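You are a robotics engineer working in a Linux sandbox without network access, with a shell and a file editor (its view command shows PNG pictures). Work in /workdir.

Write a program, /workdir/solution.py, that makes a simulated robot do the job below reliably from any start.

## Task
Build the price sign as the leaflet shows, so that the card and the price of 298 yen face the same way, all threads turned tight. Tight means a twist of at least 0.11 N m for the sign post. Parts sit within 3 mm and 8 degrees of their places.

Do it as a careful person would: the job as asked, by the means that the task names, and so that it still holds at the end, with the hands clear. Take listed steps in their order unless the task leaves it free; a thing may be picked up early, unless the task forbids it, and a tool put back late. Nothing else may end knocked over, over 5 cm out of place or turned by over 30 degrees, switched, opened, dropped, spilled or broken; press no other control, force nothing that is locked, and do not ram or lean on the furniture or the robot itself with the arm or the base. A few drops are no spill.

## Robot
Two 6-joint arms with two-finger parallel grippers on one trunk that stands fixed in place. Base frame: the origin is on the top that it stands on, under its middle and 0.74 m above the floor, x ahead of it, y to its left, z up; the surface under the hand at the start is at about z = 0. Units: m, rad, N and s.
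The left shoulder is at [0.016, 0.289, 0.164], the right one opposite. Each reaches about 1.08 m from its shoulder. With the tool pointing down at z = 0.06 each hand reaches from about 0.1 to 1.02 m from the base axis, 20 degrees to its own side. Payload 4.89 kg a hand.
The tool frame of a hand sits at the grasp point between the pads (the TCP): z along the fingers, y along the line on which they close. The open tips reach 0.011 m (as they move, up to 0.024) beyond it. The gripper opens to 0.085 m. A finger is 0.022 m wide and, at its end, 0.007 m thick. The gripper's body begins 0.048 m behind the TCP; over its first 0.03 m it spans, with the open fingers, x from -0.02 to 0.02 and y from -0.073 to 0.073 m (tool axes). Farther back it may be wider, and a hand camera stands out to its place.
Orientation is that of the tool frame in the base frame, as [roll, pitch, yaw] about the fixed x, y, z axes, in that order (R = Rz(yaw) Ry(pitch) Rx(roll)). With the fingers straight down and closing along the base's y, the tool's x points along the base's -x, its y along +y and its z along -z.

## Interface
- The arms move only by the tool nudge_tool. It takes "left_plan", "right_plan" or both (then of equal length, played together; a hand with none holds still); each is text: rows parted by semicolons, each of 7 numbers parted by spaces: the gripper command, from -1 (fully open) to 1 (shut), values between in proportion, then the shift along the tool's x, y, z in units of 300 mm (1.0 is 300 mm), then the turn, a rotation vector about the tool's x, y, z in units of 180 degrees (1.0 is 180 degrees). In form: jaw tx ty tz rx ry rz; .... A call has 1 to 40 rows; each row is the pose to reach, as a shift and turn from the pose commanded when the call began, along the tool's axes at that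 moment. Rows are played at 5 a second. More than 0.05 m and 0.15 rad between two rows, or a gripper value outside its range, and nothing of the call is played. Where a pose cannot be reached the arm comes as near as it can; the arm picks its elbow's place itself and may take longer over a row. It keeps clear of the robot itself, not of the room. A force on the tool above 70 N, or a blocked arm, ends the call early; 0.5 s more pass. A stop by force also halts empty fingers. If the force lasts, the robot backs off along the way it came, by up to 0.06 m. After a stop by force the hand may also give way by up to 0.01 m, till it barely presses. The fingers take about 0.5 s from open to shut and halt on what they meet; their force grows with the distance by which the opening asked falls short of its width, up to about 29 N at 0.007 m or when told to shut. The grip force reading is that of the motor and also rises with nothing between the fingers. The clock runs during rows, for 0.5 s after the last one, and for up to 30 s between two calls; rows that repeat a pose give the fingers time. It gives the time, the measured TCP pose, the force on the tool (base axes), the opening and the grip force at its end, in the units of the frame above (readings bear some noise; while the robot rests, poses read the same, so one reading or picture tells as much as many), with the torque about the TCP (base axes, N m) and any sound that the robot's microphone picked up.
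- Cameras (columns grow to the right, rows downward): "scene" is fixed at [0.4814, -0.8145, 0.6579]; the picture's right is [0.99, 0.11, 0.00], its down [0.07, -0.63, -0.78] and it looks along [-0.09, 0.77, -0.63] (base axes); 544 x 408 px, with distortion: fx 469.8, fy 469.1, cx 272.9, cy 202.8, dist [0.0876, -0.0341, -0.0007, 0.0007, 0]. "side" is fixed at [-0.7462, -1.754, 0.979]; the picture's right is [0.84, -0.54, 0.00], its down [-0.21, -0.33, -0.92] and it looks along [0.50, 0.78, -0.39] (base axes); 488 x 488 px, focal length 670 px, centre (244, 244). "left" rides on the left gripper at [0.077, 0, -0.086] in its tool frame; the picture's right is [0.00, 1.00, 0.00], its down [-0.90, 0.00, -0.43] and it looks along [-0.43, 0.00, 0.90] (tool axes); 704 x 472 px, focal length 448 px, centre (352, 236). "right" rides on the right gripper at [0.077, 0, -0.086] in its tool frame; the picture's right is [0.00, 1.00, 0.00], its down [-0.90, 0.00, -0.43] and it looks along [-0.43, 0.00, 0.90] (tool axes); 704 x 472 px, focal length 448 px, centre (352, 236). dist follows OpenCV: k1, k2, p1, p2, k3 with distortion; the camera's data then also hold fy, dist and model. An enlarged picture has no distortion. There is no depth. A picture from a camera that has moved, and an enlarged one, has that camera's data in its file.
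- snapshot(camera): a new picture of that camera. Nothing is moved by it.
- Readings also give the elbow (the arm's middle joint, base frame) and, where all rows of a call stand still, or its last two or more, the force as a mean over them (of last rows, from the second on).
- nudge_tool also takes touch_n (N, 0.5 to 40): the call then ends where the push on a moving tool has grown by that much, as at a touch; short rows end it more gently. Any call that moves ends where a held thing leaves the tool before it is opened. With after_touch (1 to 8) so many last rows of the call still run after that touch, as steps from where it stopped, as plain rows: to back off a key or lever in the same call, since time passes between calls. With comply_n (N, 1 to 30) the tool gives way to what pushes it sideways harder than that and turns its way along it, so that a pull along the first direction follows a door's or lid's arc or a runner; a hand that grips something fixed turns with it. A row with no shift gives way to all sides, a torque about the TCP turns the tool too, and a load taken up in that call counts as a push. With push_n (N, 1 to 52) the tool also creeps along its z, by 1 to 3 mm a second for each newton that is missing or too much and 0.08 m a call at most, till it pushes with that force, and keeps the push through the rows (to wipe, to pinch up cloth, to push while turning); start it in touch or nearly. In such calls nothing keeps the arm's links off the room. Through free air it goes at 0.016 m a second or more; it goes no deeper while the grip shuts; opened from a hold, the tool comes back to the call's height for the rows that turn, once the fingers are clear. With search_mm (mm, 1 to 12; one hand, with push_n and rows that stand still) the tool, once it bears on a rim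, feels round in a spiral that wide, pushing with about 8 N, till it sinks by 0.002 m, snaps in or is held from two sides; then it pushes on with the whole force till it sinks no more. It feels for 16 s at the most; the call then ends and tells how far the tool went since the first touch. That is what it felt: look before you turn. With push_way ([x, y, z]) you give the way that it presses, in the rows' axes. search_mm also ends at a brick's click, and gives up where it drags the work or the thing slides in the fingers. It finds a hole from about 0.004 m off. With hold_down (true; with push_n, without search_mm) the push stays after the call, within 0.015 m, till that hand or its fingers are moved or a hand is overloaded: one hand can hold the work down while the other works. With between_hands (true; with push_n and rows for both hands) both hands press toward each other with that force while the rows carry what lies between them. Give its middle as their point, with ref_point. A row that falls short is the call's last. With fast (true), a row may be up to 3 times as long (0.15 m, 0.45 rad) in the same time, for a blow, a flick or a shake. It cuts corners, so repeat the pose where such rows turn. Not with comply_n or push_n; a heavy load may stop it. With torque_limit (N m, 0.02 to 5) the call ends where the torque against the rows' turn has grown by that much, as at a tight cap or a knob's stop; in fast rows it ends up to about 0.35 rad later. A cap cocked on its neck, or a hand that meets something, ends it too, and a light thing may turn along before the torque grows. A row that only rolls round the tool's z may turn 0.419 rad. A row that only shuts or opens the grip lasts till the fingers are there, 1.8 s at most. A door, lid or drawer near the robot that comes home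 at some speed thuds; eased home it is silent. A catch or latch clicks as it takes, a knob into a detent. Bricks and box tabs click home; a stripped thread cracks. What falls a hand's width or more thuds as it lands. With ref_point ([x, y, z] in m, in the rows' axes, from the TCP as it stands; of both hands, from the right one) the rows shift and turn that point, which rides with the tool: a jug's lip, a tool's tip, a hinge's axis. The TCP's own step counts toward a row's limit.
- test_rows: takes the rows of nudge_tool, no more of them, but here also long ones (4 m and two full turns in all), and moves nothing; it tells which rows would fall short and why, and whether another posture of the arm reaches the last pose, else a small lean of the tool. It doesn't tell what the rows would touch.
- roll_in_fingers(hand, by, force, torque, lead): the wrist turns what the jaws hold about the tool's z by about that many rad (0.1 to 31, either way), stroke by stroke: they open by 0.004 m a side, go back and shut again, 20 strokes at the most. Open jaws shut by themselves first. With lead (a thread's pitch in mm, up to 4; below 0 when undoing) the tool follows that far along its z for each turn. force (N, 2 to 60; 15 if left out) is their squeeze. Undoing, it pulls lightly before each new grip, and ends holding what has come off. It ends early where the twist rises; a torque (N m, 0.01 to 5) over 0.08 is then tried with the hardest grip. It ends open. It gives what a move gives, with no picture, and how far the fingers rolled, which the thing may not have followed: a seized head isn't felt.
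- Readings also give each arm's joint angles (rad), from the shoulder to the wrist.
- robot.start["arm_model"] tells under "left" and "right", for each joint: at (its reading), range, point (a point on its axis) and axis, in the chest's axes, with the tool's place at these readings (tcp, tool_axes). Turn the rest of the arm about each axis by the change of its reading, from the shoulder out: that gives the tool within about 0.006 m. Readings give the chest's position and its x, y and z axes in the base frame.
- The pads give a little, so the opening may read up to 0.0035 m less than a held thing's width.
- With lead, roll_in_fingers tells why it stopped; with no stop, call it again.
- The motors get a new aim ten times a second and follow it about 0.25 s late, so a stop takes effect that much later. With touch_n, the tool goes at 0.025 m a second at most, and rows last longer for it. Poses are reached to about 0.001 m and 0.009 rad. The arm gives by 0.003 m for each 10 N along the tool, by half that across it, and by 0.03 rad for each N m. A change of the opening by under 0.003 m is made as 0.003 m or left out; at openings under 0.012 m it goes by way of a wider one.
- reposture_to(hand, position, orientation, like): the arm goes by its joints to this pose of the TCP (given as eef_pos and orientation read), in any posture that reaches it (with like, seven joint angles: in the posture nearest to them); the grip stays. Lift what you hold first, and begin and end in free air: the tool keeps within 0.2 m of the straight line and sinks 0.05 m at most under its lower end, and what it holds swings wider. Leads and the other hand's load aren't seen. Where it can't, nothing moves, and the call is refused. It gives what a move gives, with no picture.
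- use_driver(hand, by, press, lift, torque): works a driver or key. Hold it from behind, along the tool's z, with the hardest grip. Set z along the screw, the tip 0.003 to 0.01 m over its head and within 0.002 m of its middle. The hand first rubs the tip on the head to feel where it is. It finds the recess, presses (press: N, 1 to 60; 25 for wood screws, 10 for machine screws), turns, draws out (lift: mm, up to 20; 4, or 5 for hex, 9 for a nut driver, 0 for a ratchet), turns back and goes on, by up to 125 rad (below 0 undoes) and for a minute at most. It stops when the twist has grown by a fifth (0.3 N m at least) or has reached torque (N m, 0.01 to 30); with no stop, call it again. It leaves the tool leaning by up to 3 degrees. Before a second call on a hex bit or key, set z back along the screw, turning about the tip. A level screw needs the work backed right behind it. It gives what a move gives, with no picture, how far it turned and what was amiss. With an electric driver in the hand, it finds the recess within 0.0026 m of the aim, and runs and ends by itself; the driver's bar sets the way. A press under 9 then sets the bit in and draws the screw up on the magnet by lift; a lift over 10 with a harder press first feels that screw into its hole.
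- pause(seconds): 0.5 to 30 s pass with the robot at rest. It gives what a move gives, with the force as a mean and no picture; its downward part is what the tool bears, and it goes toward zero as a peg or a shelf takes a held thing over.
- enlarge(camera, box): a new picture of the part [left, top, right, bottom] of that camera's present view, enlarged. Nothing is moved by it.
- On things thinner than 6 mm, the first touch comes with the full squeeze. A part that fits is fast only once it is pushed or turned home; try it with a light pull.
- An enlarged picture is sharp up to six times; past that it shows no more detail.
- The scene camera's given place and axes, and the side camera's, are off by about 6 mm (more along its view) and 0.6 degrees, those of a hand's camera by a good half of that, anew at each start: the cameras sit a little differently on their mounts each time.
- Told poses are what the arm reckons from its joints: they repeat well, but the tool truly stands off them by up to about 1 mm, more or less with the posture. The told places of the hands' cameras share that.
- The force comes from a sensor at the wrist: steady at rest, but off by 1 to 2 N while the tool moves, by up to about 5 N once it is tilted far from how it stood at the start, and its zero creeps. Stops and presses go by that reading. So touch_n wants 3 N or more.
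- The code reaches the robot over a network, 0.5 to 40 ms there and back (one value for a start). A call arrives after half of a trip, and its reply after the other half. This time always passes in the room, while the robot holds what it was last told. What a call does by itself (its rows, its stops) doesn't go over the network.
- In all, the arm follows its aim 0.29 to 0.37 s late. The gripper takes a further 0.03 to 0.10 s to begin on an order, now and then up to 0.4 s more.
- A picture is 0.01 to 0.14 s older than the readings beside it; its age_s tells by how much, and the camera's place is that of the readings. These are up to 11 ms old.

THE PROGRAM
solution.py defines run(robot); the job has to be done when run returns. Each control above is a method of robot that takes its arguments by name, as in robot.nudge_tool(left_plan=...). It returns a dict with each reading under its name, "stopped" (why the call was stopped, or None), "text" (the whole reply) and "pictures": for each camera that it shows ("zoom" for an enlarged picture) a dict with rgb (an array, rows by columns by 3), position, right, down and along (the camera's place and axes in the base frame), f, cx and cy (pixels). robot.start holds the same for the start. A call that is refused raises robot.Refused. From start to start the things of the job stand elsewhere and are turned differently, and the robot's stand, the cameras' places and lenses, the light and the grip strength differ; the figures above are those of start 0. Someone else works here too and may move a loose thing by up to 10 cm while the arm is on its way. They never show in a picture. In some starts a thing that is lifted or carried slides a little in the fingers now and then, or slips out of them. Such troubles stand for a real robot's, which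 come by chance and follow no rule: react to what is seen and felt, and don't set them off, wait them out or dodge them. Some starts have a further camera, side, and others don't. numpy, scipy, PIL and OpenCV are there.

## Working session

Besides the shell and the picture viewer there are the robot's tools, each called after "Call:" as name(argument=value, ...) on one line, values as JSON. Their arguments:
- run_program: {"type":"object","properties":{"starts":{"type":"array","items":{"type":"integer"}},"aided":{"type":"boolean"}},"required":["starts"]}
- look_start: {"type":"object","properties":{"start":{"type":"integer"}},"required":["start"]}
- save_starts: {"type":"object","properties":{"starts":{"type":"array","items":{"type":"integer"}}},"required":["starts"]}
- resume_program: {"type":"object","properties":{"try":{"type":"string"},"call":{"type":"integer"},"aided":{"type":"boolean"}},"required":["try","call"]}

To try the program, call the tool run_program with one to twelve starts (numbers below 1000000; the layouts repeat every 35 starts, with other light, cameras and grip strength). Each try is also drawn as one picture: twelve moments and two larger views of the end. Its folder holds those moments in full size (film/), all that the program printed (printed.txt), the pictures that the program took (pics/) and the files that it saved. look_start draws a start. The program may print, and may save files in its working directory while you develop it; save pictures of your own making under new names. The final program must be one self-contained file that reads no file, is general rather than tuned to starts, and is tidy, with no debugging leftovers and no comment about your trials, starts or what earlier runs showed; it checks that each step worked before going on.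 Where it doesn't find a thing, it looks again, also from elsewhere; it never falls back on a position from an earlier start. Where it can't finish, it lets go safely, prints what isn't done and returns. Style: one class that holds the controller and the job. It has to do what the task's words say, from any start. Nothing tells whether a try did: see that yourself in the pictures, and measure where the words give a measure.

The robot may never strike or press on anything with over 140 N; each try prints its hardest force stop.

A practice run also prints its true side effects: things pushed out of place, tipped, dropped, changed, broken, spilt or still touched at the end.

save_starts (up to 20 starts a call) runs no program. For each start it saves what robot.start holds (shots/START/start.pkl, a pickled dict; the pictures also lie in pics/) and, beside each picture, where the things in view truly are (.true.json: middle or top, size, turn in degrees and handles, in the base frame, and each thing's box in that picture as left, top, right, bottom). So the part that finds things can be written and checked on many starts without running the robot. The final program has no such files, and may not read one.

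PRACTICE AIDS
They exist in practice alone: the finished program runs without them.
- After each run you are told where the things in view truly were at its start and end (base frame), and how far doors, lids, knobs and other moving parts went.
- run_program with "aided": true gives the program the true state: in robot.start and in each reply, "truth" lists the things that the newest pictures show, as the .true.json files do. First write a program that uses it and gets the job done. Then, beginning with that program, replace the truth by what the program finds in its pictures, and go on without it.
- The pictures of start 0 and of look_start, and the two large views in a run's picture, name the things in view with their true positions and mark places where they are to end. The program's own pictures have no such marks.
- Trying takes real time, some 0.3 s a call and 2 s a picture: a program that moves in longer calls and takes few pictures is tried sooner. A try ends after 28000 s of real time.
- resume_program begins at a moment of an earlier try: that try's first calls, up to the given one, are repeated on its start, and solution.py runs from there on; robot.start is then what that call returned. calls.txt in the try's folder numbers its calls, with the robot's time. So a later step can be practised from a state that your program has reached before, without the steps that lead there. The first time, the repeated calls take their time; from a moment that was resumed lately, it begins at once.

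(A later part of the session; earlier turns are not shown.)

View /workdir/dev/m1.png

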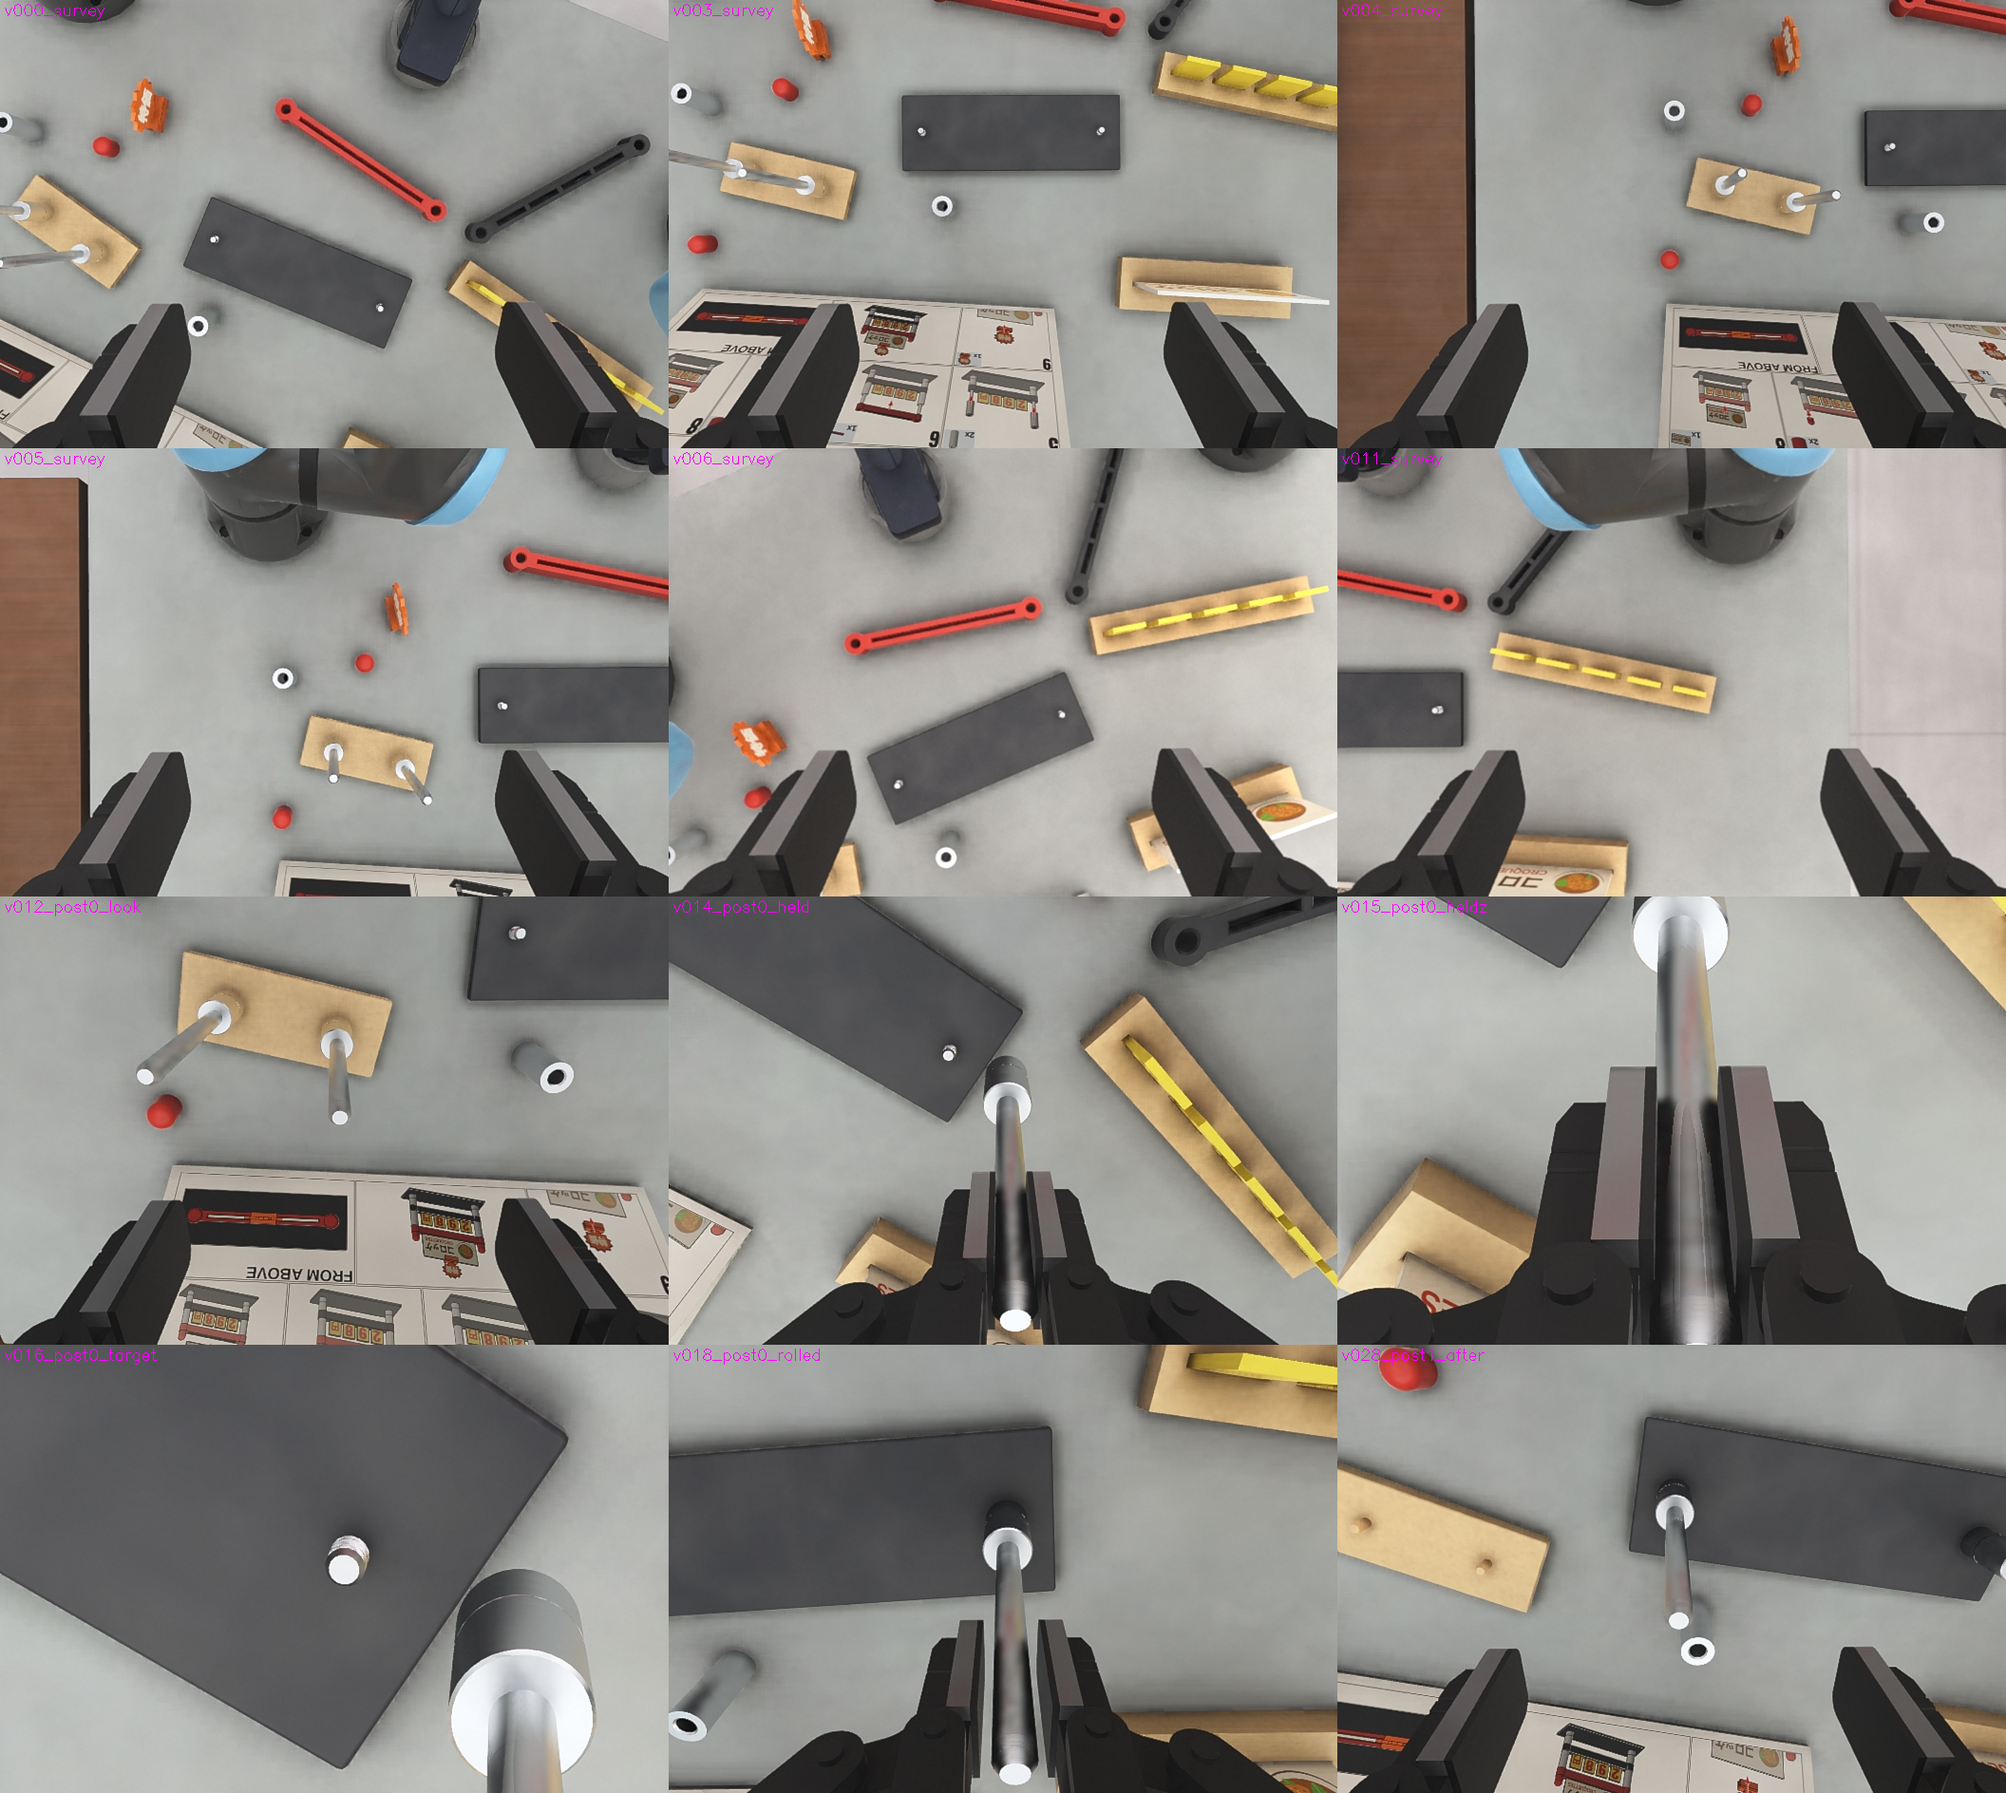

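```bash
cd /workdir && ls dev runs && cat dev/p1_head.py dev/p2_arm.py
```

```text
dev:
ba.pkl
ba.py
base0.py
chk_rows.py
exp1.py
exp_base.py
fing.py
kin.py
leaf.png
m1.png
m2.png
mont.py
p1_head.py
p2_arm.py
scenes0.png
scenes1.png
scenes2.png
truth.py

runs:
003_start0
004_start0
005_start0
006_start0
006_start1
006_start2
007_start0
008_start0
"""Builds the price sign of the leaflet with two arms and their hand cameras.

Poses are 4 x 4 matrices. A part's frame has its origin in the middle of its underside, z up, x along its
length (the way its print is read) and its printed face toward -y. The sign's frame is that of its foot.
"""
from itertools import product
from types import SimpleNamespace as Record

import cv2
import numpy as np
from scipy.ndimage import gaussian_filter1d, map_coordinates
from scipy.spatial.transform import Rotation

HANDS = ("left", "right")
OTHER = {"left": "right", "right": "left"}
MIRROR = {"left": np.array([1.0, -1.0, 1.0]), "right": np.ones(3)}
UP = np.array([0.0, 0.0, 1.0])
DOWN = np.diag([-1.0, 1.0, -1.0, 1.0])
FULL_OPENING = 0.0852

# The right arm; the left one is its mirror image.
ARM_BASE = np.array([0.06, -0.42, 0.164])
UPPER_ARM, FOREARM, WRIST_LINK, WRIST_OFFSET, HAND_LENGTH = 0.425, 0.392, 0.1, 0.134, 0.242
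CAMERA_PLACE, CAMERA_TILT = np.array([0.077, 0.0, -0.086]), 0.4447


def shift(x=0.0, y=0.0, z=0.0):
    pose = np.eye(4)
    pose[:3, 3] = x, y, z
    return pose


def turn(x=0.0, y=0.0, z=0.0):
    pose = np.eye(4)
    pose[:3, :3] = Rotation.from_rotvec([x, y, z]).as_matrix()
    return pose


def flat(x, y, z=0.0, yaw=0.0):
    return shift(x, y, z) @ turn(z=yaw)


def moved(pose, points):
    return np.asarray(points) @ pose[:3, :3].T + pose[:3, 3]


def inverse(pose):
    return np.linalg.inv(pose)


def rotation_vector(pose):
    return Rotation.from_matrix(pose[:3, :3]).as_rotvec()


def heading(pose):
    return np.arctan2(pose[1, 0], pose[0, 0])


def wrapped(angle, period=2 * np.pi):
    return (angle + period / 2) % period - period / 2


def apart(a, b):
    """Level distance between the origins of two poses."""
    return np.hypot(*(a[:2, 3] - b[:2, 3]))


def unit(v):
    return v / np.maximum(np.linalg.norm(v, axis=-1, keepdims=True), 1e-12)


def beads(a, b, radius, count):
    """Spheres (x, y, z, radius) on the line from a to b."""
    centres = np.linspace(a, b, count)
    return np.c_[centres, np.full(count, radius)]


TRUNK = np.vstack([beads([0, 0, 0.01], [0, 0, 0.04], 0.047, 2), beads([-0.1, 0, 0.09], [0.04, 0, 0.09], 0.035, 5),
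                   beads([0.02, 0, 0.1], [-0.22, 0, 0.8], 0.028, 22)])


class Trouble(Exception):
    """A step did not work out."""
    # ------------------------------------------------------------------ the robot's body

    @staticmethod
    def arm_shape(hand, tool):
        """The arm with its tool at this pose: spheres for its links and the wrist's roll; None if out of reach."""
        mirror = MIRROR[hand]
        along, across = tool[:3, 2] * mirror, tool[:3, 0] * mirror
        wrist = tool[:3, 3] * mirror - HAND_LENGTH * along
        span = np.hypot(*(wrist - ARM_BASE)[:2])
        if span < WRIST_OFFSET + 0.03:
            return None
        pan = np.arctan2(*(wrist - ARM_BASE)[1::-1]) - np.arcsin(WRIST_OFFSET / span)
        out, side = np.array([np.cos(pan), np.sin(pan), 0]), np.array([-np.sin(pan), np.cos(pan), 0])
        link = unit(np.cross(along, side))
        knuckle = wrist - WRIST_LINK * link
        u, v = (knuckle - ARM_BASE) @ out, (knuckle - ARM_BASE)[2]
        cosine = (u * u + v * v - UPPER_ARM ** 2 - FOREARM ** 2) / (2 * UPPER_ARM * FOREARM)
        if not -0.95 < cosine < 0.97 or abs(along @ side) > 0.9:
            return None
        bend = np.arccos(cosine)
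        lift = np.arctan2(u, v) - np.arctan2(FOREARM * np.sin(bend), UPPER_ARM + FOREARM * cosine)
        if lift < -1.55 or abs(pan) > 2.8:
            return None
        elbow = ARM_BASE + UPPER_ARM * (np.sin(lift) * out + np.cos(lift) * UP)
        near = np.vstack([beads(ARM_BASE * [1, 1, 0.1], ARM_BASE * [1, 1, 0.2], 0.08, 1),
                          beads(ARM_BASE * [1, 1, 0.45], ARM_BASE * [1, 1, 1.12], 0.06, 4),
                          beads(ARM_BASE + 0.04 * side, ARM_BASE + 0.158 * side, 0.06, 5),
                          beads(ARM_BASE + 0.138 * side, elbow + 0.138 * side, 0.052, 12)])
        middle = np.vstack([beads(elbow + 0.02 * side, elbow + 0.147 * side, 0.056, 4),
                            beads(elbow + 0.007 * side, knuckle - 0.127 * side, 0.04, 11)])
        far = np.vstack([beads(knuckle - 0.147 * side, knuckle, 0.042, 5),
                         beads(knuckle - 0.02 * link, wrist, 0.042, 4),
                         beads(wrist - 0.02 * along, wrist + 0.1 * along, 0.042, 4)])
        for spheres in (near, middle, far):
            spheres[:, :3] *= mirror
        roll = np.arctan2(np.cross(-link, across) @ along, -link @ across)
        return Record(near=near, middle=middle, far=far, roll=roll, pan=pan)

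    @staticmethod
    def tip_reach(opening):
        """How far the finger tips stand out beyond the TCP; they swing on links."""
        sine = 0.635 - (FULL_OPENING - opening) / 2 / 0.05715
        return 0.011 + 0.05715 * (np.sqrt(1 - sine ** 2) - 0.7725)

    def hand_shape(self, tool, opening):
        """Spheres for the fingers, the gripper's body and the camera."""
        half, tip = opening / 2, self.tip_reach(opening)
        finger = [(x, half + 0.0035, tip - depth, 0.005) for x in (-0.006, 0, 0.006) for depth in (0.005, 0.014)]
        finger += [(0, half + 0.006, tip - 0.026, 0.011), (0, half + 0.012, tip - 0.046, 0.015),
                   (0, half * 0.75 + 0.025, tip - 0.062, 0.016), (0, half * 0.3 + 0.04, -0.08, 0.02)]
        spheres = np.array(finger + [(x, -y, z, r) for x, y, z, r in finger]
                           + [(0, 0, -0.068, 0.02), (0, 0, -0.095, 0.028), (0, 0, -0.13, 0.04),
                              (0.082, 0, -0.1, 0.019), (0.055, 0, -0.113, 0.014), (-0.043, 0, -0.103, 0.024)])
        spheres[:, :3] = moved(tool, spheres[:, :3])
        return spheres

    @staticmethod
    def gap_between(a, b):
        distances = np.linalg.norm(a[:, None, :3] - b[None, :, :3], axis=2)
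        return (distances - a[:, None, 3] - b[None, :, 3]).min()

    def body_gap(self, hand, tool, opening, other_tool=None):
        """The room to spare between this arm and itself, the trunk and the other arm."""
        arm = self.arm_shape(hand, tool)
        if arm is None or abs(arm.roll) > 2.95:
            return -1.0
        gripper = self.hand_shape(tool, opening)
        moving = np.vstack([arm.near[9:], arm.middle, arm.far, gripper])
        gaps = [self.gap_between(np.vstack([arm.far, gripper]), arm.near) - 0.033,
                self.gap_between(gripper[-3:], arm.middle) - 0.01,
                self.gap_between(moving, TRUNK) - 0.01]
        other_tool = self.aim[OTHER[hand]] if other_tool is None else other_tool
        other = self.arm_shape(OTHER[hand], other_tool)
        if other is not None:
            spheres = [other.near, other.middle, other.far, self.hand_shape(other_tool, FULL_OPENING)]
            gaps.append(self.gap_between(moving, np.vstack(spheres)) - 0.05)
        return min(gaps)

    # ------------------------------------------------------------------ moving

    def tool(self, hand):
        """The measured pose of the tool."""
        pose = shift(*self.reading[hand + "_eef_pos"])
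        pose[:3, :3] = Rotation.from_euler("xyz", self.reading[hand + "_orientation"]).as_matrix()
        return pose

    def opening(self, hand):
        return self.reading[hand + "_grip_width"]

    def force(self, hand):
        return np.array(self.reading[hand + "_ft_force"])

    def keep_reading(self, hand, reply):
        """Takes a reply over and keeps the commanded pose within one step of the controller from the measured one."""
        self.reading = reply
        tool, aim = self.tool(hand), self.aim[hand]
        slack = 0.0 if reply["stopped"] else 1.0
        offset = np.clip(aim[:3, 3] - tool[:3, 3], -0.0008 * slack, 0.0008 * slack)
        twist = np.clip(rotation_vector(inverse(tool) @ aim), -0.006 * slack, 0.006 * slack)
        self.aim[hand] = shift(*offset) @ tool @ turn(*twist)

    def play(self, hand, poses, **options):
        """Moves the tool through the poses, a row each, and tells why it stopped, if it did."""
        for first in range(0, len(poses), 40):
            chunk, back = poses[first:first + 40], inverse(self.aim[hand])
            rows = [[self.jaw[hand], *(back @ pose)[:3, 3] / 0.3, *rotation_vector(back @ pose) / np.pi] for pose in chunk]
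            plan = "; ".join(" ".join(f"{value:.6f}" for value in row) for row in rows)
            reply = self.robot.nudge_tool(**{hand + "_plan": plan}, **options)
            self.aim[hand] = chunk[-1]
            if first + 40 >= len(poses) or reply["stopped"]:
                self.keep_reading(hand, reply)
                return reply["stopped"]

    def set_opening(self, hand, opening):
        """Chooses the opening that the next rows ask for."""
        self.jaw[hand] = float(np.clip(1 - 2 * opening / FULL_OPENING, -1, 1))

    def move_fingers(self, hand, opening):
        self.set_opening(hand, opening)
        self.play(hand, [self.aim[hand]] * 2)

    @staticmethod
    def line(start, goal, step=0.045, spin=None, pivot=None):
        """Poses from start to goal: straight, or round the pivot; spin is the turn about the upright."""
        if spin is None:
            spin = rotation_vector(goal @ inverse(start))[2]
        rest = rotation_vector(inverse(start) @ turn(z=-spin) @ goal)
        a, b = start[:3, 3], goal[:3, 3]
        length = np.linalg.norm(b - a)
        if pivot is not None:
            from_pivot, to_pivot = complex(*(a - pivot)[:2]), complex(*(b - pivot)[:2])
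            sweep = np.log(to_pivot / from_pivot)
            length = np.hypot(abs(sweep) * max(abs(from_pivot), abs(to_pivot)), b[2] - a[2])
        count = int(np.ceil(max(length / step, (abs(spin) + np.linalg.norm(rest)) / 0.135, 1)))
        shares = np.arange(1, count + 1) / count
        if count > 1:
            shares = np.r_[0.4 / count, shares[:-1], 1 - 0.4 / count, 1]
        poses = []
        for share in shares:
            pose = turn(z=spin * share) @ start @ turn(*rest * share)
            pose[:3, 3] = a + (b - a) * share
            if pivot is not None:
                point = from_pivot * np.exp(sweep * share)
                pose[:2, 3] = pivot[:2] + [point.real, point.imag]
            poses.append(pose)
        return poses

    @staticmethod
    def at_height(pose, height):
        return shift(z=height - pose[2, 3]) @ pose

    def route(self, hand, goal, height, step=0.045):
        """Poses that rise to the height, cross over clear of the robot and sink to the goal."""
        start = self.aim[hand]
        over_start, over_goal = self.at_height(start, max(height, start[2, 3])), self.at_height(goal, max(height, goal[2, 3]))
        base = ARM_BASE * MIRROR[hand]
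        spin = wrapped(heading(goal @ turn(z=np.pi / 2)) - heading(start @ turn(z=np.pi / 2)))
        allowed = min(0.0, self.body_gap(hand, over_start, self.opening(hand))) - 0.003
        for pivot, extra in product((None, base, base - [0.15, 0, 0]), (0, -np.sign(spin) * 2 * np.pi)):
            across = self.line(over_start, over_goal, step, spin + extra, pivot)
            if all(self.body_gap(hand, pose, self.opening(hand)) >= allowed for pose in across):
                rise = self.line(start, over_start, step) if over_start[2, 3] > start[2, 3] + 1e-4 else []
                sink = self.line(over_goal, goal, step) if over_goal[2, 3] > goal[2, 3] + 1e-4 else []
                return rise + across + sink
        raise Trouble("the arm finds no way there")

    def follow(self, hand, poses):
        """Moves through free air and settles at the last pose."""
        stopped = self.play(hand, poses + poses[-1:])
        if stopped or np.linalg.norm((self.tool(hand) - poses[-1])[:3, 3]) > 0.004:
            raise Trouble(f"the {hand} arm did not get there ({stopped or 'out of reach'})")

    def go(self, hand, goal, step=0.045):
        self.follow(hand, self.line(self.aim[hand], goal, step))

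    def travel(self, hand, goal, height, step=0.045):
        self.follow(hand, self.route(hand, goal, height, step))
```

```bash
cd /workdir && cat dev/exp_base.py dev/exp1.py dev/truth.py && cat dev/fing.py
```

```text
    def __init__(self, robot):
        self.robot = robot; self.reading = robot.start
        self.aim = {h: self.tool(h) for h in HANDS}; self.jaw = {h: -1.0 for h in HANDS}
        self.n = 0; self.truth = []; self.logf = open('log.txt', 'w')
        self.note(robot.start)
    def log(self, *a):
        print(*a, file=self.logf, flush=True)
    def note(self, r):
        for t in r.get('truth', []):
            old = [o for o in self.truth if o['name'] == t['name'] and (np.allclose(o['centre'], t['centre'], atol=0.02) or t['name'] not in ('sign post', 'spacer tube', 'red end cap'))]
            for o in old: self.truth.remove(o)
            self.truth.append(t)
    def state(self, h, tag):
        r = self.reading
        self.log(tag, 't=%.1f' % r['clock'], r[h + '_eef_pos'], r[h + '_orientation'], 'F', r[h + '_ft_force'], 'M', r[h + '_torque'], 'w', r[h + '_grip_width'], r[h + '_grip_force'], 'stop', r['stopped'],
                 {k: v for k, v in r.items() if not k.startswith(('left_', 'right_', 'chest', 'text', 'pictures', 'truth', 'clock', 'stopped', 'arm_model', 'left joints', 'right joints'))})
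    def camera(self, h):
        c, s = np.cos(CAMERA_TILT), np.sin(CAMERA_TILT); m = shift(*CAMERA_PLACE); m[:3, :3] = np.array([[0, 1, 0], [-c, 0, -s], [-s, 0, c]]).T
        return self.tool(h) @ m
    def pic(self, h, tag, point=None, zoom=3, box=None):
        import pickle
        if point is not None:
            y = moved(inverse(self.camera(h)), point); u = y[:2] / y[2] * 448.2 + [352, 236]
            half = np.array([352, 236]) / zoom; u = np.clip(u, half, [704, 472] - half); box = [*(u - half), *(u + half)]
        r = self.robot.snapshot(camera=h) if box is None else self.robot.enlarge(camera=h, box=[int(round(v)) for v in box])
        p = dict(r['pictures'][h if box is None else 'zoom']); self.note(r)
        name = 'v%03d_%s' % (self.n, tag); self.n += 1
        cv2.imwrite(name + '.png', p.pop('rgb')[:, :, ::-1])
        if h in HANDS: p.update(hand=h, tool=self.tool(h), opening=self.opening(h))
        p['truth'] = r.get('truth'); pickle.dump(p, open(name + '.pkl', 'wb'))
    def view_pose(self, x, y, z, yaw=0.0, pitch=-CAMERA_TILT):
        T = flat(0, 0, 0, yaw) @ turn(y=-pitch) @ DOWN
        return shift(*(np.array([x, y, z]) - T[:3, :3] @ CAMERA_PLACE)) @ T
    def park_pose(self, h):
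        return flat(*(np.array([0.36, -0.58, 0.40]) * MIRROR[h]), -0.6 * MIRROR[h][1]) @ DOWN
    def survey(self):
        for h in HANDS: self.go(h, self.at_height(self.aim[h], 0.40))
        self.travel('left', self.park_pose('left'), 0.4)
        for h in ('right', 'left'):
            for i, (x, y, yaw) in enumerate([(0.24, -0.02, 0.4), (0.42, -0.05, 0), (0.40, -0.40, 0), (0.27, -0.34, 0)]):
                self.travel(h, self.view_pose(x, y * MIRROR[h][1], 0.52, yaw * MIRROR[h][1]), 0.38)
                self.pic(h, 'survey')
                if i == 0:
                    self.pic(h, 'fingA', box=[0, 295, 264, 472]); self.pic(h, 'fingB', box=[440, 295, 704, 472])
            self.travel(h, self.park_pose(h), 0.4)
    def true_pose(self, name, k=0):
        t = sorted([t for t in self.truth if t['name'] == name], key=lambda t: -t['centre'][1])[k]
        return flat(t['centre'][0], t['centre'][1], t['foot_top_z'][0], np.radians(t['yaw']))
    def pick(self, h, tag, P, gz, opening, yaws, top, gx=0.0):
        best = max(yaws, key=lambda y: min(0.03, *(self.body_gap(h, self.at_height(flat(*P[:2, 3], 0, y) @ DOWN, z), opening) for z in (P[2, 3] + gz, 0.15, 0.25))) - 0.002 * abs(wrapped(y)))
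        G = flat(*P[:2, 3], P[2, 3] + gz, best) @ DOWN @ shift(x=gx)
        self.travel(h, shift(z=0.10) @ G, 0.26); self.pic(h, tag + '_look'); self.pic(h, tag + '_lookz', moved(P, [0, 0, top * 0.6]), 2.5)
        self.set_opening(h, opening); self.go(h, shift(z=0.03) @ G); self.go(h, G, 0.01); self.state(h, tag + ' down')
        self.move_fingers(h, 0); self.state(h, tag + ' grip')
        rel = inverse(self.tool(h)) @ P; rel[1, 3] = 0
        self.go(h, shift(z=0.04) @ G, 0.015); self.state(h, tag + ' lifted')
        return rel
    def place(self, h, tag, rel, goal, entry, yaws, height, touch=6, over=0.003):
        best = min(yaws, key=lambda y: abs(wrapped(y - 0.6 * MIRROR[h][1])))
        T = flat(*goal[:3, 3], best) @ DOWN @ shift(-rel[0, 3], 0, -rel[2, 3])
        self.travel(h, shift(z=entry + 0.035) @ T @ shift(y=0.035), height, 0.03); self.state(h, tag + ' hover')
        self.pic(h, tag + '_held'); self.pic(h, tag + '_heldz', box=[176, 200, 528, 436 + 0]); self.pic(h, tag + '_target', moved(goal, [0, 0, entry]), 3)
        self.go(h, shift(z=entry + 0.008) @ T, 0.02); self.state(h, tag + ' above'); self.log('   aim', T[:3, 3])
        self.play(h, self.line(self.aim[h], shift(z=-over) @ T, 0.005), touch_n=touch); self.state(h, tag + ' inserted')
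        self.log('   bottom z', (self.tool(h) @ rel)[2, 3])
        return T
    def release(self, h, tag, opening, rise=0.06):
        self.move_fingers(h, opening); self.state(h, tag + ' open')
        self.go(h, shift(z=rise) @ self.aim[h], 0.02); self.move_fingers(h, 0.09); self.pic(h, tag + '_after'); self.pic('scene', tag + '_scene')
        self.log('   truth', [(t['name'], t['centre'], t['foot_top_z'], t['yaw'], t['tilt']) for t in self.truth if abs(t['centre'][0] - self.sign[0, 3]) < 0.03 and abs(t['centre'][1] - self.sign[1, 3]) < 0.13])
    def posts(self):
        self.survey(); self.sign = self.true_pose('sign foot'); h = 'right'
        posts = [self.true_pose('sign post', k) for k in (0, 1)]
        for k, P in enumerate(posts):
            tag = 'post%d' % k; self.sign = self.true_pose('sign foot')
            rel = self.pick(h, tag, P, 0.131, 0.035, [0.0], 0.151)
            T = self.place(h, tag, rel, self.sign @ shift((-0.105, 0.105)[k], 0, 0.008), 0.013, [0.6], 0.33)
            for i in range(4):
                r = self.robot.roll_in_fingers(hand=h, by=12.0, force=20, torque=0.14, lead=1.25); self.keep_reading(h, r); self.aim[h] = self.tool(h); self.state(h, tag + ' rolled')
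                self.set_opening(h, self.opening(h)); self.pic(h, tag + '_rolled')
                self.log('   truth', [(t['name'], t['centre'], t['foot_top_z'], t['yaw'], t['tilt']) for t in self.truth if t['name'] in ('sign post', 'sign foot')])
                if 'tight' in r['text'] or r['stopped']: break
            self.release(h, tag, 0.04)

def run(robot):
    S(robot).posts()
import json, glob, numpy as np
def things(s):
    out=[]
    for f in sorted(glob.glob(f'/workdir/shots/{s}/pics/*.true.json')):
        for t in json.load(open(f))['things']:
            if not any(o['name']==t['name'] and np.allclose(o['centre'],t['centre'],atol=0.004) for o in out):
                out.append(t)
    return out
if __name__=='__main__':
    by={}
    for s in range(35):
        for t in things(s):
            by.setdefault(t['name'],[]).append((s,t))
    for n,l in by.items():
        c=np.array([t['centre'] for s,t in l]); y=np.array([t['yaw'] for s,t in l])
        print(n,len(l),'min',c.min(0),'max',c.max(0),'size',set(tuple(t['size']) for s,t in l), 'keys', set(k for s,t in l for k in t))
        print('   yaws',y.astype(int).tolist())
import numpy as np, pickle, cv2, sys
from scipy.spatial.transform import Rotation as Rot
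from scipy.optimize import least_squares
from scipy.ndimage import map_coordinates, gaussian_filter1d
sys.path.insert(0,'/workdir/dev'); from ba import camR
np.set_printoptions(precision=2,suppress=True,linewidth=200)
rel={'left':[],'right':[]}
for s in range(35):
    st=pickle.load(open(f'/workdir/shots/{s}/start.pkl','rb'))
    for h in rel:
        p=st['pictures'][h]; R=Rot.from_euler('xyz',st[h+'_orientation']).as_matrix()
        rel[h].append(np.r_[R.T@(p['position']-np.array(st[h+'_eef_pos']))*1000,Rot.from_matrix(R.T@camR(p)).as_rotvec()*1000, st[h+'_grip_width']*1000])
for h in rel: print(h,np.mean(rel[h],0),np.std(rel[h],0))
an=np.arcsin(0.4292)
R0=np.array([[0,1,0],[-np.cos(an),0,-np.sin(an)],[-np.sin(an),0,np.cos(an)]]).T; t0=np.array([77,0,-86.])
print(Rot.from_matrix(R0).as_rotvec()*1000)
def segs(g,s,a=42.6):
    zt,rho,t,L,hw,sp=g
    c=np.array([hw-rho,zt-rho]); d=c-t0[[0,2]]; n=np.array([d[1],-d[0]])/np.linalg.norm(d); e=c+rho*n
    S=[((e[0],s*(a+1.2),e[1]),(e[0],s*(a+5.5),e[1])),
       ((-6,s*a,zt),(6,s*a,zt)),
       ((-hw,s*a,zt-6),(-hw,s*a,zt-34)),
       ((hw,s*(a+t),zt-5),(hw,s*(a+t),zt-11)),
       ((hw,s*(a+t),zt-15),(hw,s*(a+t),zt-35)),
       ((hw,s*(a+2.5),zt-L),(hw,s*(a+6),zt-L))]
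    S=np.array(S,float); S[...,1]+=s*sp*(S[...,2]-zt)/1000
    return S
def pr(p,X,x):
    R=R0@Rot.from_rotvec(x[3:]/1000).as_matrix(); Y=(X-t0-R0@x[:3])@R
    return Y[...,:2]/Y[...,2:]*p['f']+[p['cx']-0.5,p['cy']-0.5]
def meas(p,S,x,w):
    g=cv2.GaussianBlur(cv2.cvtColor(p['rgb'],cv2.COLOR_RGB2GRAY).astype(np.float32),(0,0),0.7); out=[]
    for k,(A,B) in enumerate(pr(p,S,x)):
        d=(B-A)/np.linalg.norm(B-A); n=np.array([-d[1],d[0]]); o=np.arange(-w,w+.01,0.25)
        for u in np.linspace(0,1,12):
            P=A+(B-A)*u
            if not(5<P[0]<699 and 5<P[1]<467): continue
            pts=P+o[:,None,None]*n+np.arange(-1,2)[None,:,None]*d
            v=map_coordinates(g,[pts[...,1],pts[...,0]],order=1,mode='nearest').mean(1); gr=np.abs(gaussian_filter1d(v,3,order=1))
            i=np.argmax(gr[1:-1])+1; off=o[i]+0.25*0.5*(gr[i-1]-gr[i+1])/(gr[i-1]-2*gr[i]+gr[i+1]-1e-9)
            out.append((k,*(P+off*n)))
    return np.array(out)
def resid(p,S,x,m):
    U=pr(p,S,x)[m[:,0].astype(int)]; d=U[:,1]-U[:,0]; d/=np.linalg.norm(d,axis=1)[:,None]; e=m[:,1:]-U[:,0]
    return d[:,0]*e[:,1]-d[:,1]*e[:,0]
if __name__=='__main__':
    ba=pickle.load(open('/workdir/dev/ba.pkl','rb')); keys=list(ba)[1:5]
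    pics=[[pickle.load(open(f'/workdir/runs/006_start{s}/f{h}2_{c}.pkl','rb')) for c in 'ab'] for s,h in keys]
    X=[]
    for k in keys:
        x,rl=ba[k]; rl=np.mean(rel[k[1]],0); rl[3:]/=1000; Rt=Rot.from_rotvec(rl[3:6]).as_matrix()
        X.append(np.r_[R0.T@(rl[:3]+Rt@x[:3]-t0),Rot.from_matrix(R0.T@Rt@Rot.from_rotvec(x[3:6]/1000).as_matrix()).as_rotvec()*1000])
    XB=np.array(X); z=np.r_[11,4,7.5,37.5,11,0,XB.ravel()]
    for w in (14,8,4,3):
        M=[[meas(p,segs(z[:6],s),z[6+6*i:12+6*i],w) for p,s in zip(pp,(-1,1))] for i,pp in enumerate(pics)]
        f=lambda z:np.concatenate([resid(p,segs(z[:6],s),z[6+6*i:12+6*i],m)/0.2 for i,pp in enumerate(pics) for p,s,m in zip(pp,(-1,1),M[i])]+[((z[6:].reshape(-1,6)-XB)/[.3,.3,2,.4,.4,2]).ravel()])
        r=least_squares(f,z,loss='soft_l1'); z=r.x
        print(w,z[:6],np.median(np.abs(r.fun))*0.2)
    for i,k in enumerate(keys):
        x=z[6+6*i:12+6*i]
        r=least_squares(lambda x:np.concatenate([resid(p,segs(z[:6],s),x,m)/0.2 for p,s,m in zip(pics[i],(-1,1),M[i])]),x,loss='soft_l1')
        print(k,'BA',XB[i],'fingers',r.x,'diff',r.x-XB[i],'sd',np.sqrt(np.diag(np.linalg.inv(r.jac.T@r.jac))))
        for p,s,m in zip(pics[i],(-1,1),M[i]):
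            e=resid(p,segs(z[:6],s),r.x,m); print('      ',np.array([np.median(e[m[:,0]==j]) for j in range(6)]))
    ims=[]
    for i in (0,3):
        for p,s,m in zip(pics[i],(-1,1),M[i]):
            im=p['rgb'][:,:,::-1].copy()
            for q in m: cv2.circle(im,(int(round(q[1])),int(round(q[2]))),1,(0,0,255),-1)
            ims.append(im)
    from mont import montage; montage('/workdir/dev/m1.png',ims,2)
```

```bash
cd /workdir && sed -n 30,72p runs/008_start0/calls.txt | cut -c1-220; cat runs/008_start0/log.txt | cut -c1-420
```

```text
30 42.6 s nudge_tool
31 43.9 s nudge_tool
32 45.8 s nudge_tool
33 52.5 s nudge_tool
34 52.5 s snapshot
35 52.5 s enlarge
36 52.6 s enlarge
37 54.5 s nudge_tool
38 56.3 s nudge_tool
39 104.6 s roll_in_fingers
40 104.7 s snapshot
41 141.9 s roll_in_fingers
42 142.0 s snapshot
43 143.3 s nudge_tool
44 145.2 s nudge_tool
45 146.6 s nudge_tool
46 146.7 s snapshot
47 146.7 s snapshot
48 151.0 s nudge_tool
49 151.1 s snapshot
50 151.1 s enlarge
51 152.8 s nudge_tool
52 154.7 s nudge_tool
53 155.9 s nudge_tool
54 157.8 s nudge_tool
55 163.5 s nudge_tool
56 163.5 s snapshot
57 163.6 s enlarge
58 163.7 s enlarge
59 165.6 s nudge_tool
60 167.4 s nudge_tool
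61 207.2 s roll_in_fingers
62 207.2 s snapshot
63 252.5 s roll_in_fingers
64 252.5 s snapshot
65 253.8 s nudge_tool
66 255.7 s nudge_tool
67 257.4 s nudge_tool
68 257.4 s snapshot
69 257.5 s snapshot
post0 down t=42.6 [0.376, -0.2656, 0.1435] [3.142, 0.002, 3.14] F [-0.2, 0.3, 0.4] M [-0.04, -0.04, 0.01] w 0.0352 0.0 stop None {}
post0 grip t=43.9 [0.376, -0.2655, 0.1436] [3.14, 0.002, 3.14] F [-0.6, 0.2, 1.1] M [0.02, -0.06, 0.02] w 0.01 28.8 stop None {}
post0 lifted t=45.8 [0.3761, -0.2664, 0.183] [3.142, 0.002, 3.14] F [-0.6, 0.1, -0.9] M [0.0, -0.09, -0.01] w 0.01 28.7 stop None {}
post0 hover t=52.5 [0.2907, 0.0943, 0.1873] [3.14, 0.003, -2.546] F [0.1, 0.5, 0.1] M [-0.06, 0.01, 0.02] w 0.01 28.8 stop None {}
post0 above t=54.5 [0.311, 0.0655, 0.1608] [3.14, 0.003, -2.546] F [-0.6, 0.1, 0.0] M [0.0, -0.09, 0.0] w 0.01 29.1 stop None {}
   aim [0.31021657 0.06514816 0.13959878]
post0 inserted t=56.3 [0.3105, 0.0656, 0.1455] [3.14, 0.005, -2.546] F [-1.2, 0.4, 1.0] M [0.05, 0.01, 0.02] w 0.01 28.8 stop stopped in row 6 (right hand): the force on the tool changed by as much as was asked; the commanded pose now lies on the row's line, as far along as the tool got {}
   bottom z 0.013901724707279656
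post0 rolled t=104.6 [0.3097, 0.0651, 0.1416] [-3.14, 0.001, -1.965] F [0.2, 0.3, 0.3] M [-0.04, 0.02, 0.0] w 0.016 0.1 stop None {'fingers rolled': 12.008, 'strokes': 6}
   truth [('sign post', [0.376, -0.266, 0.088], [0.012, 0.163], 77.0, 0), ('sign post', [0.291, 0.094, 0.131], [0.056, 0.207], 111.0, 0), ('sign post', [0.31, 0.065, 0.087], [0.012, 0.163], 144.0, 0), ('sign post', [0.357, -0.344, 0.088], [0.012, 0.163], 76.0, 0), ('sign foot', [0.31, -0.04, 0.011], [0.0, 0.021], -90.0, 0)]
post0 rolled t=141.9 [0.3117, 0.0645, 0.1403] [3.142, 0.016, 3.066] F [0.2, 0.3, 0.3] M [-0.05, 0.02, 0.01] w 0.016 0.1 stop it turns too hard, or the strokes slip, at about 0.11 N m {'fingers rolled': 7.208, 'strokes': 5}
   truth [('sign post', [0.376, -0.266, 0.088], [0.012, 0.163], 77.0, 0), ('sign post', [0.291, 0.094, 0.131], [0.056, 0.207], 111.0, 0), ('sign post', [0.311, 0.064, 0.086], [0.01, 0.161], 126.0, 0), ('sign post', [0.357, -0.344, 0.088], [0.012, 0.163], 76.0, 0), ('sign foot', [0.311, -0.041, 0.011], [0.0, 0.021], -90.0, 0)]
post0 open t=143.3 [0.3117, 0.0645, 0.1403] [3.142, 0.016, 3.066] F [0.1, 0.2, 0.2] M [-0.03, 0.0, 0.0] w 0.04 0.1 stop None {}
   truth [('sign post', [0.311, 0.064, 0.086], [0.01, 0.161], 126.0, 0), ('sign foot', [0.311, -0.041, 0.011], [0.0, 0.021], -90.0, 0)]
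post1 down t=154.7 [0.3565, -0.3436, 0.1433] [-3.14, -0.002, 3.142] F [0.0, 0.4, 0.8] M [-0.05, -0.01, 0.01] w 0.0348 0.1 stop None {}
post1 grip t=155.9 [0.3565, -0.3435, 0.1435] [-3.14, -0.002, 3.142] F [-0.3, 0.6, 0.9] M [-0.04, -0.03, 0.02] w 0.01 28.6 stop None {}
post1 lifted t=157.8 [0.3565, -0.3431, 0.183] [-3.14, -0.002, 3.142] F [-0.2, 0.1, -0.5] M [-0.01, -0.03, -0.01] w 0.01 28.2 stop None {}
post1 hover t=163.5 [0.2908, -0.118, 0.1873] [-3.138, 0.0, -2.543] F [-0.6, 0.5, -0.3] M [-0.07, -0.08, 0.02] w 0.01 28.8 stop None {}
post1 above t=165.6 [0.3095, -0.1462, 0.1604] [-3.138, 0.0, -2.543] F [-0.4, 0.2, 0.0] M [-0.04, -0.05, 0.01] w 0.01 28.8 stop None {}
   aim [ 0.3103701  -0.14643094  0.13949777]
post1 inserted t=167.4 [0.3096, -0.146, 0.1452] [-3.14, 0.002, -2.543] F [-0.6, 0.5, 1.5] M [0.02, -0.04, 0.01] w 0.01 29.1 stop stopped in row 6 (right hand): the force on the tool changed by as much as was asked; the commanded pose now lies on the row's line, as far along as the tool got {}
   bottom z 0.013704182358772438
post1 rolled t=207.2 [0.31, -0.1457, 0.1414] [3.142, -0.009, 1.168] F [-0.1, 0.7, 0.8] M [-0.08, -0.02, 0.01] w 0.016 0.0 stop None {'fingers rolled': 12.008, 'strokes': 5}
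   truth [('sign post', [0.376, -0.266, 0.088], [0.012, 0.163], 77.0, 0), ('sign post', [0.291, 0.094, 0.131], [0.056, 0.207], 111.0, 0), ('sign post', [0.357, -0.344, 0.088], [0.012, 0.163], 76.0, 0), ('sign post', [0.292, -0.118, 0.131], [0.056, 0.207], 111.0, 0), ('sign post', [0.311, 0.064, 0.086], [0.01, 0.161], 127.0, 0), ('sign post', [0.31, -0.146, 0.087], [0.012, 0.163], 143.0, 0), ('sign foot', [0.311, -0.0
post1 rolled t=252.5 [0.3093, -0.1452, 0.1386] [-3.141, 0.002, -2.988] F [0.2, 0.7, 0.3] M [-0.1, 0.01, -0.01] w 0.016 0.1 stop it turns too hard, or the strokes slip, at about 0.12 N m {'fingers rolled': 6.929, 'strokes': 5}
   truth [('sign post', [0.376, -0.266, 0.088], [0.012, 0.163], 77.0, 0), ('sign post', [0.291, 0.094, 0.131], [0.056, 0.207], 111.0, 0), ('sign post', [0.357, -0.344, 0.088], [0.012, 0.163], 76.0, 0), ('sign post', [0.292, -0.118, 0.131], [0.056, 0.207], 111.0, 0), ('sign post', [0.311, 0.065, 0.086], [0.01, 0.161], 126.0, 0), ('sign post', [0.309, -0.145, 0.086], [0.01, 0.161], 126.0, 0), ('sign foot', [0.31, -0.04
post1 open t=253.8 [0.3093, -0.1452, 0.1386] [-3.141, 0.002, -2.988] F [0.2, 0.5, 0.2] M [-0.07, 0.01, -0.01] w 0.04 0.0 stop None {}
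   truth [('sign post', [0.292, -0.118, 0.131], [0.056, 0.207], 111.0, 0), ('sign post', [0.311, 0.065, 0.086], [0.01, 0.161], 126.0, 0), ('sign post', [0.309, -0.145, 0.086], [0.01, 0.161], 126.0, 0), ('sign foot', [0.31, -0.04, 0.011], [0.0, 0.021], -91.0, 0)]
```

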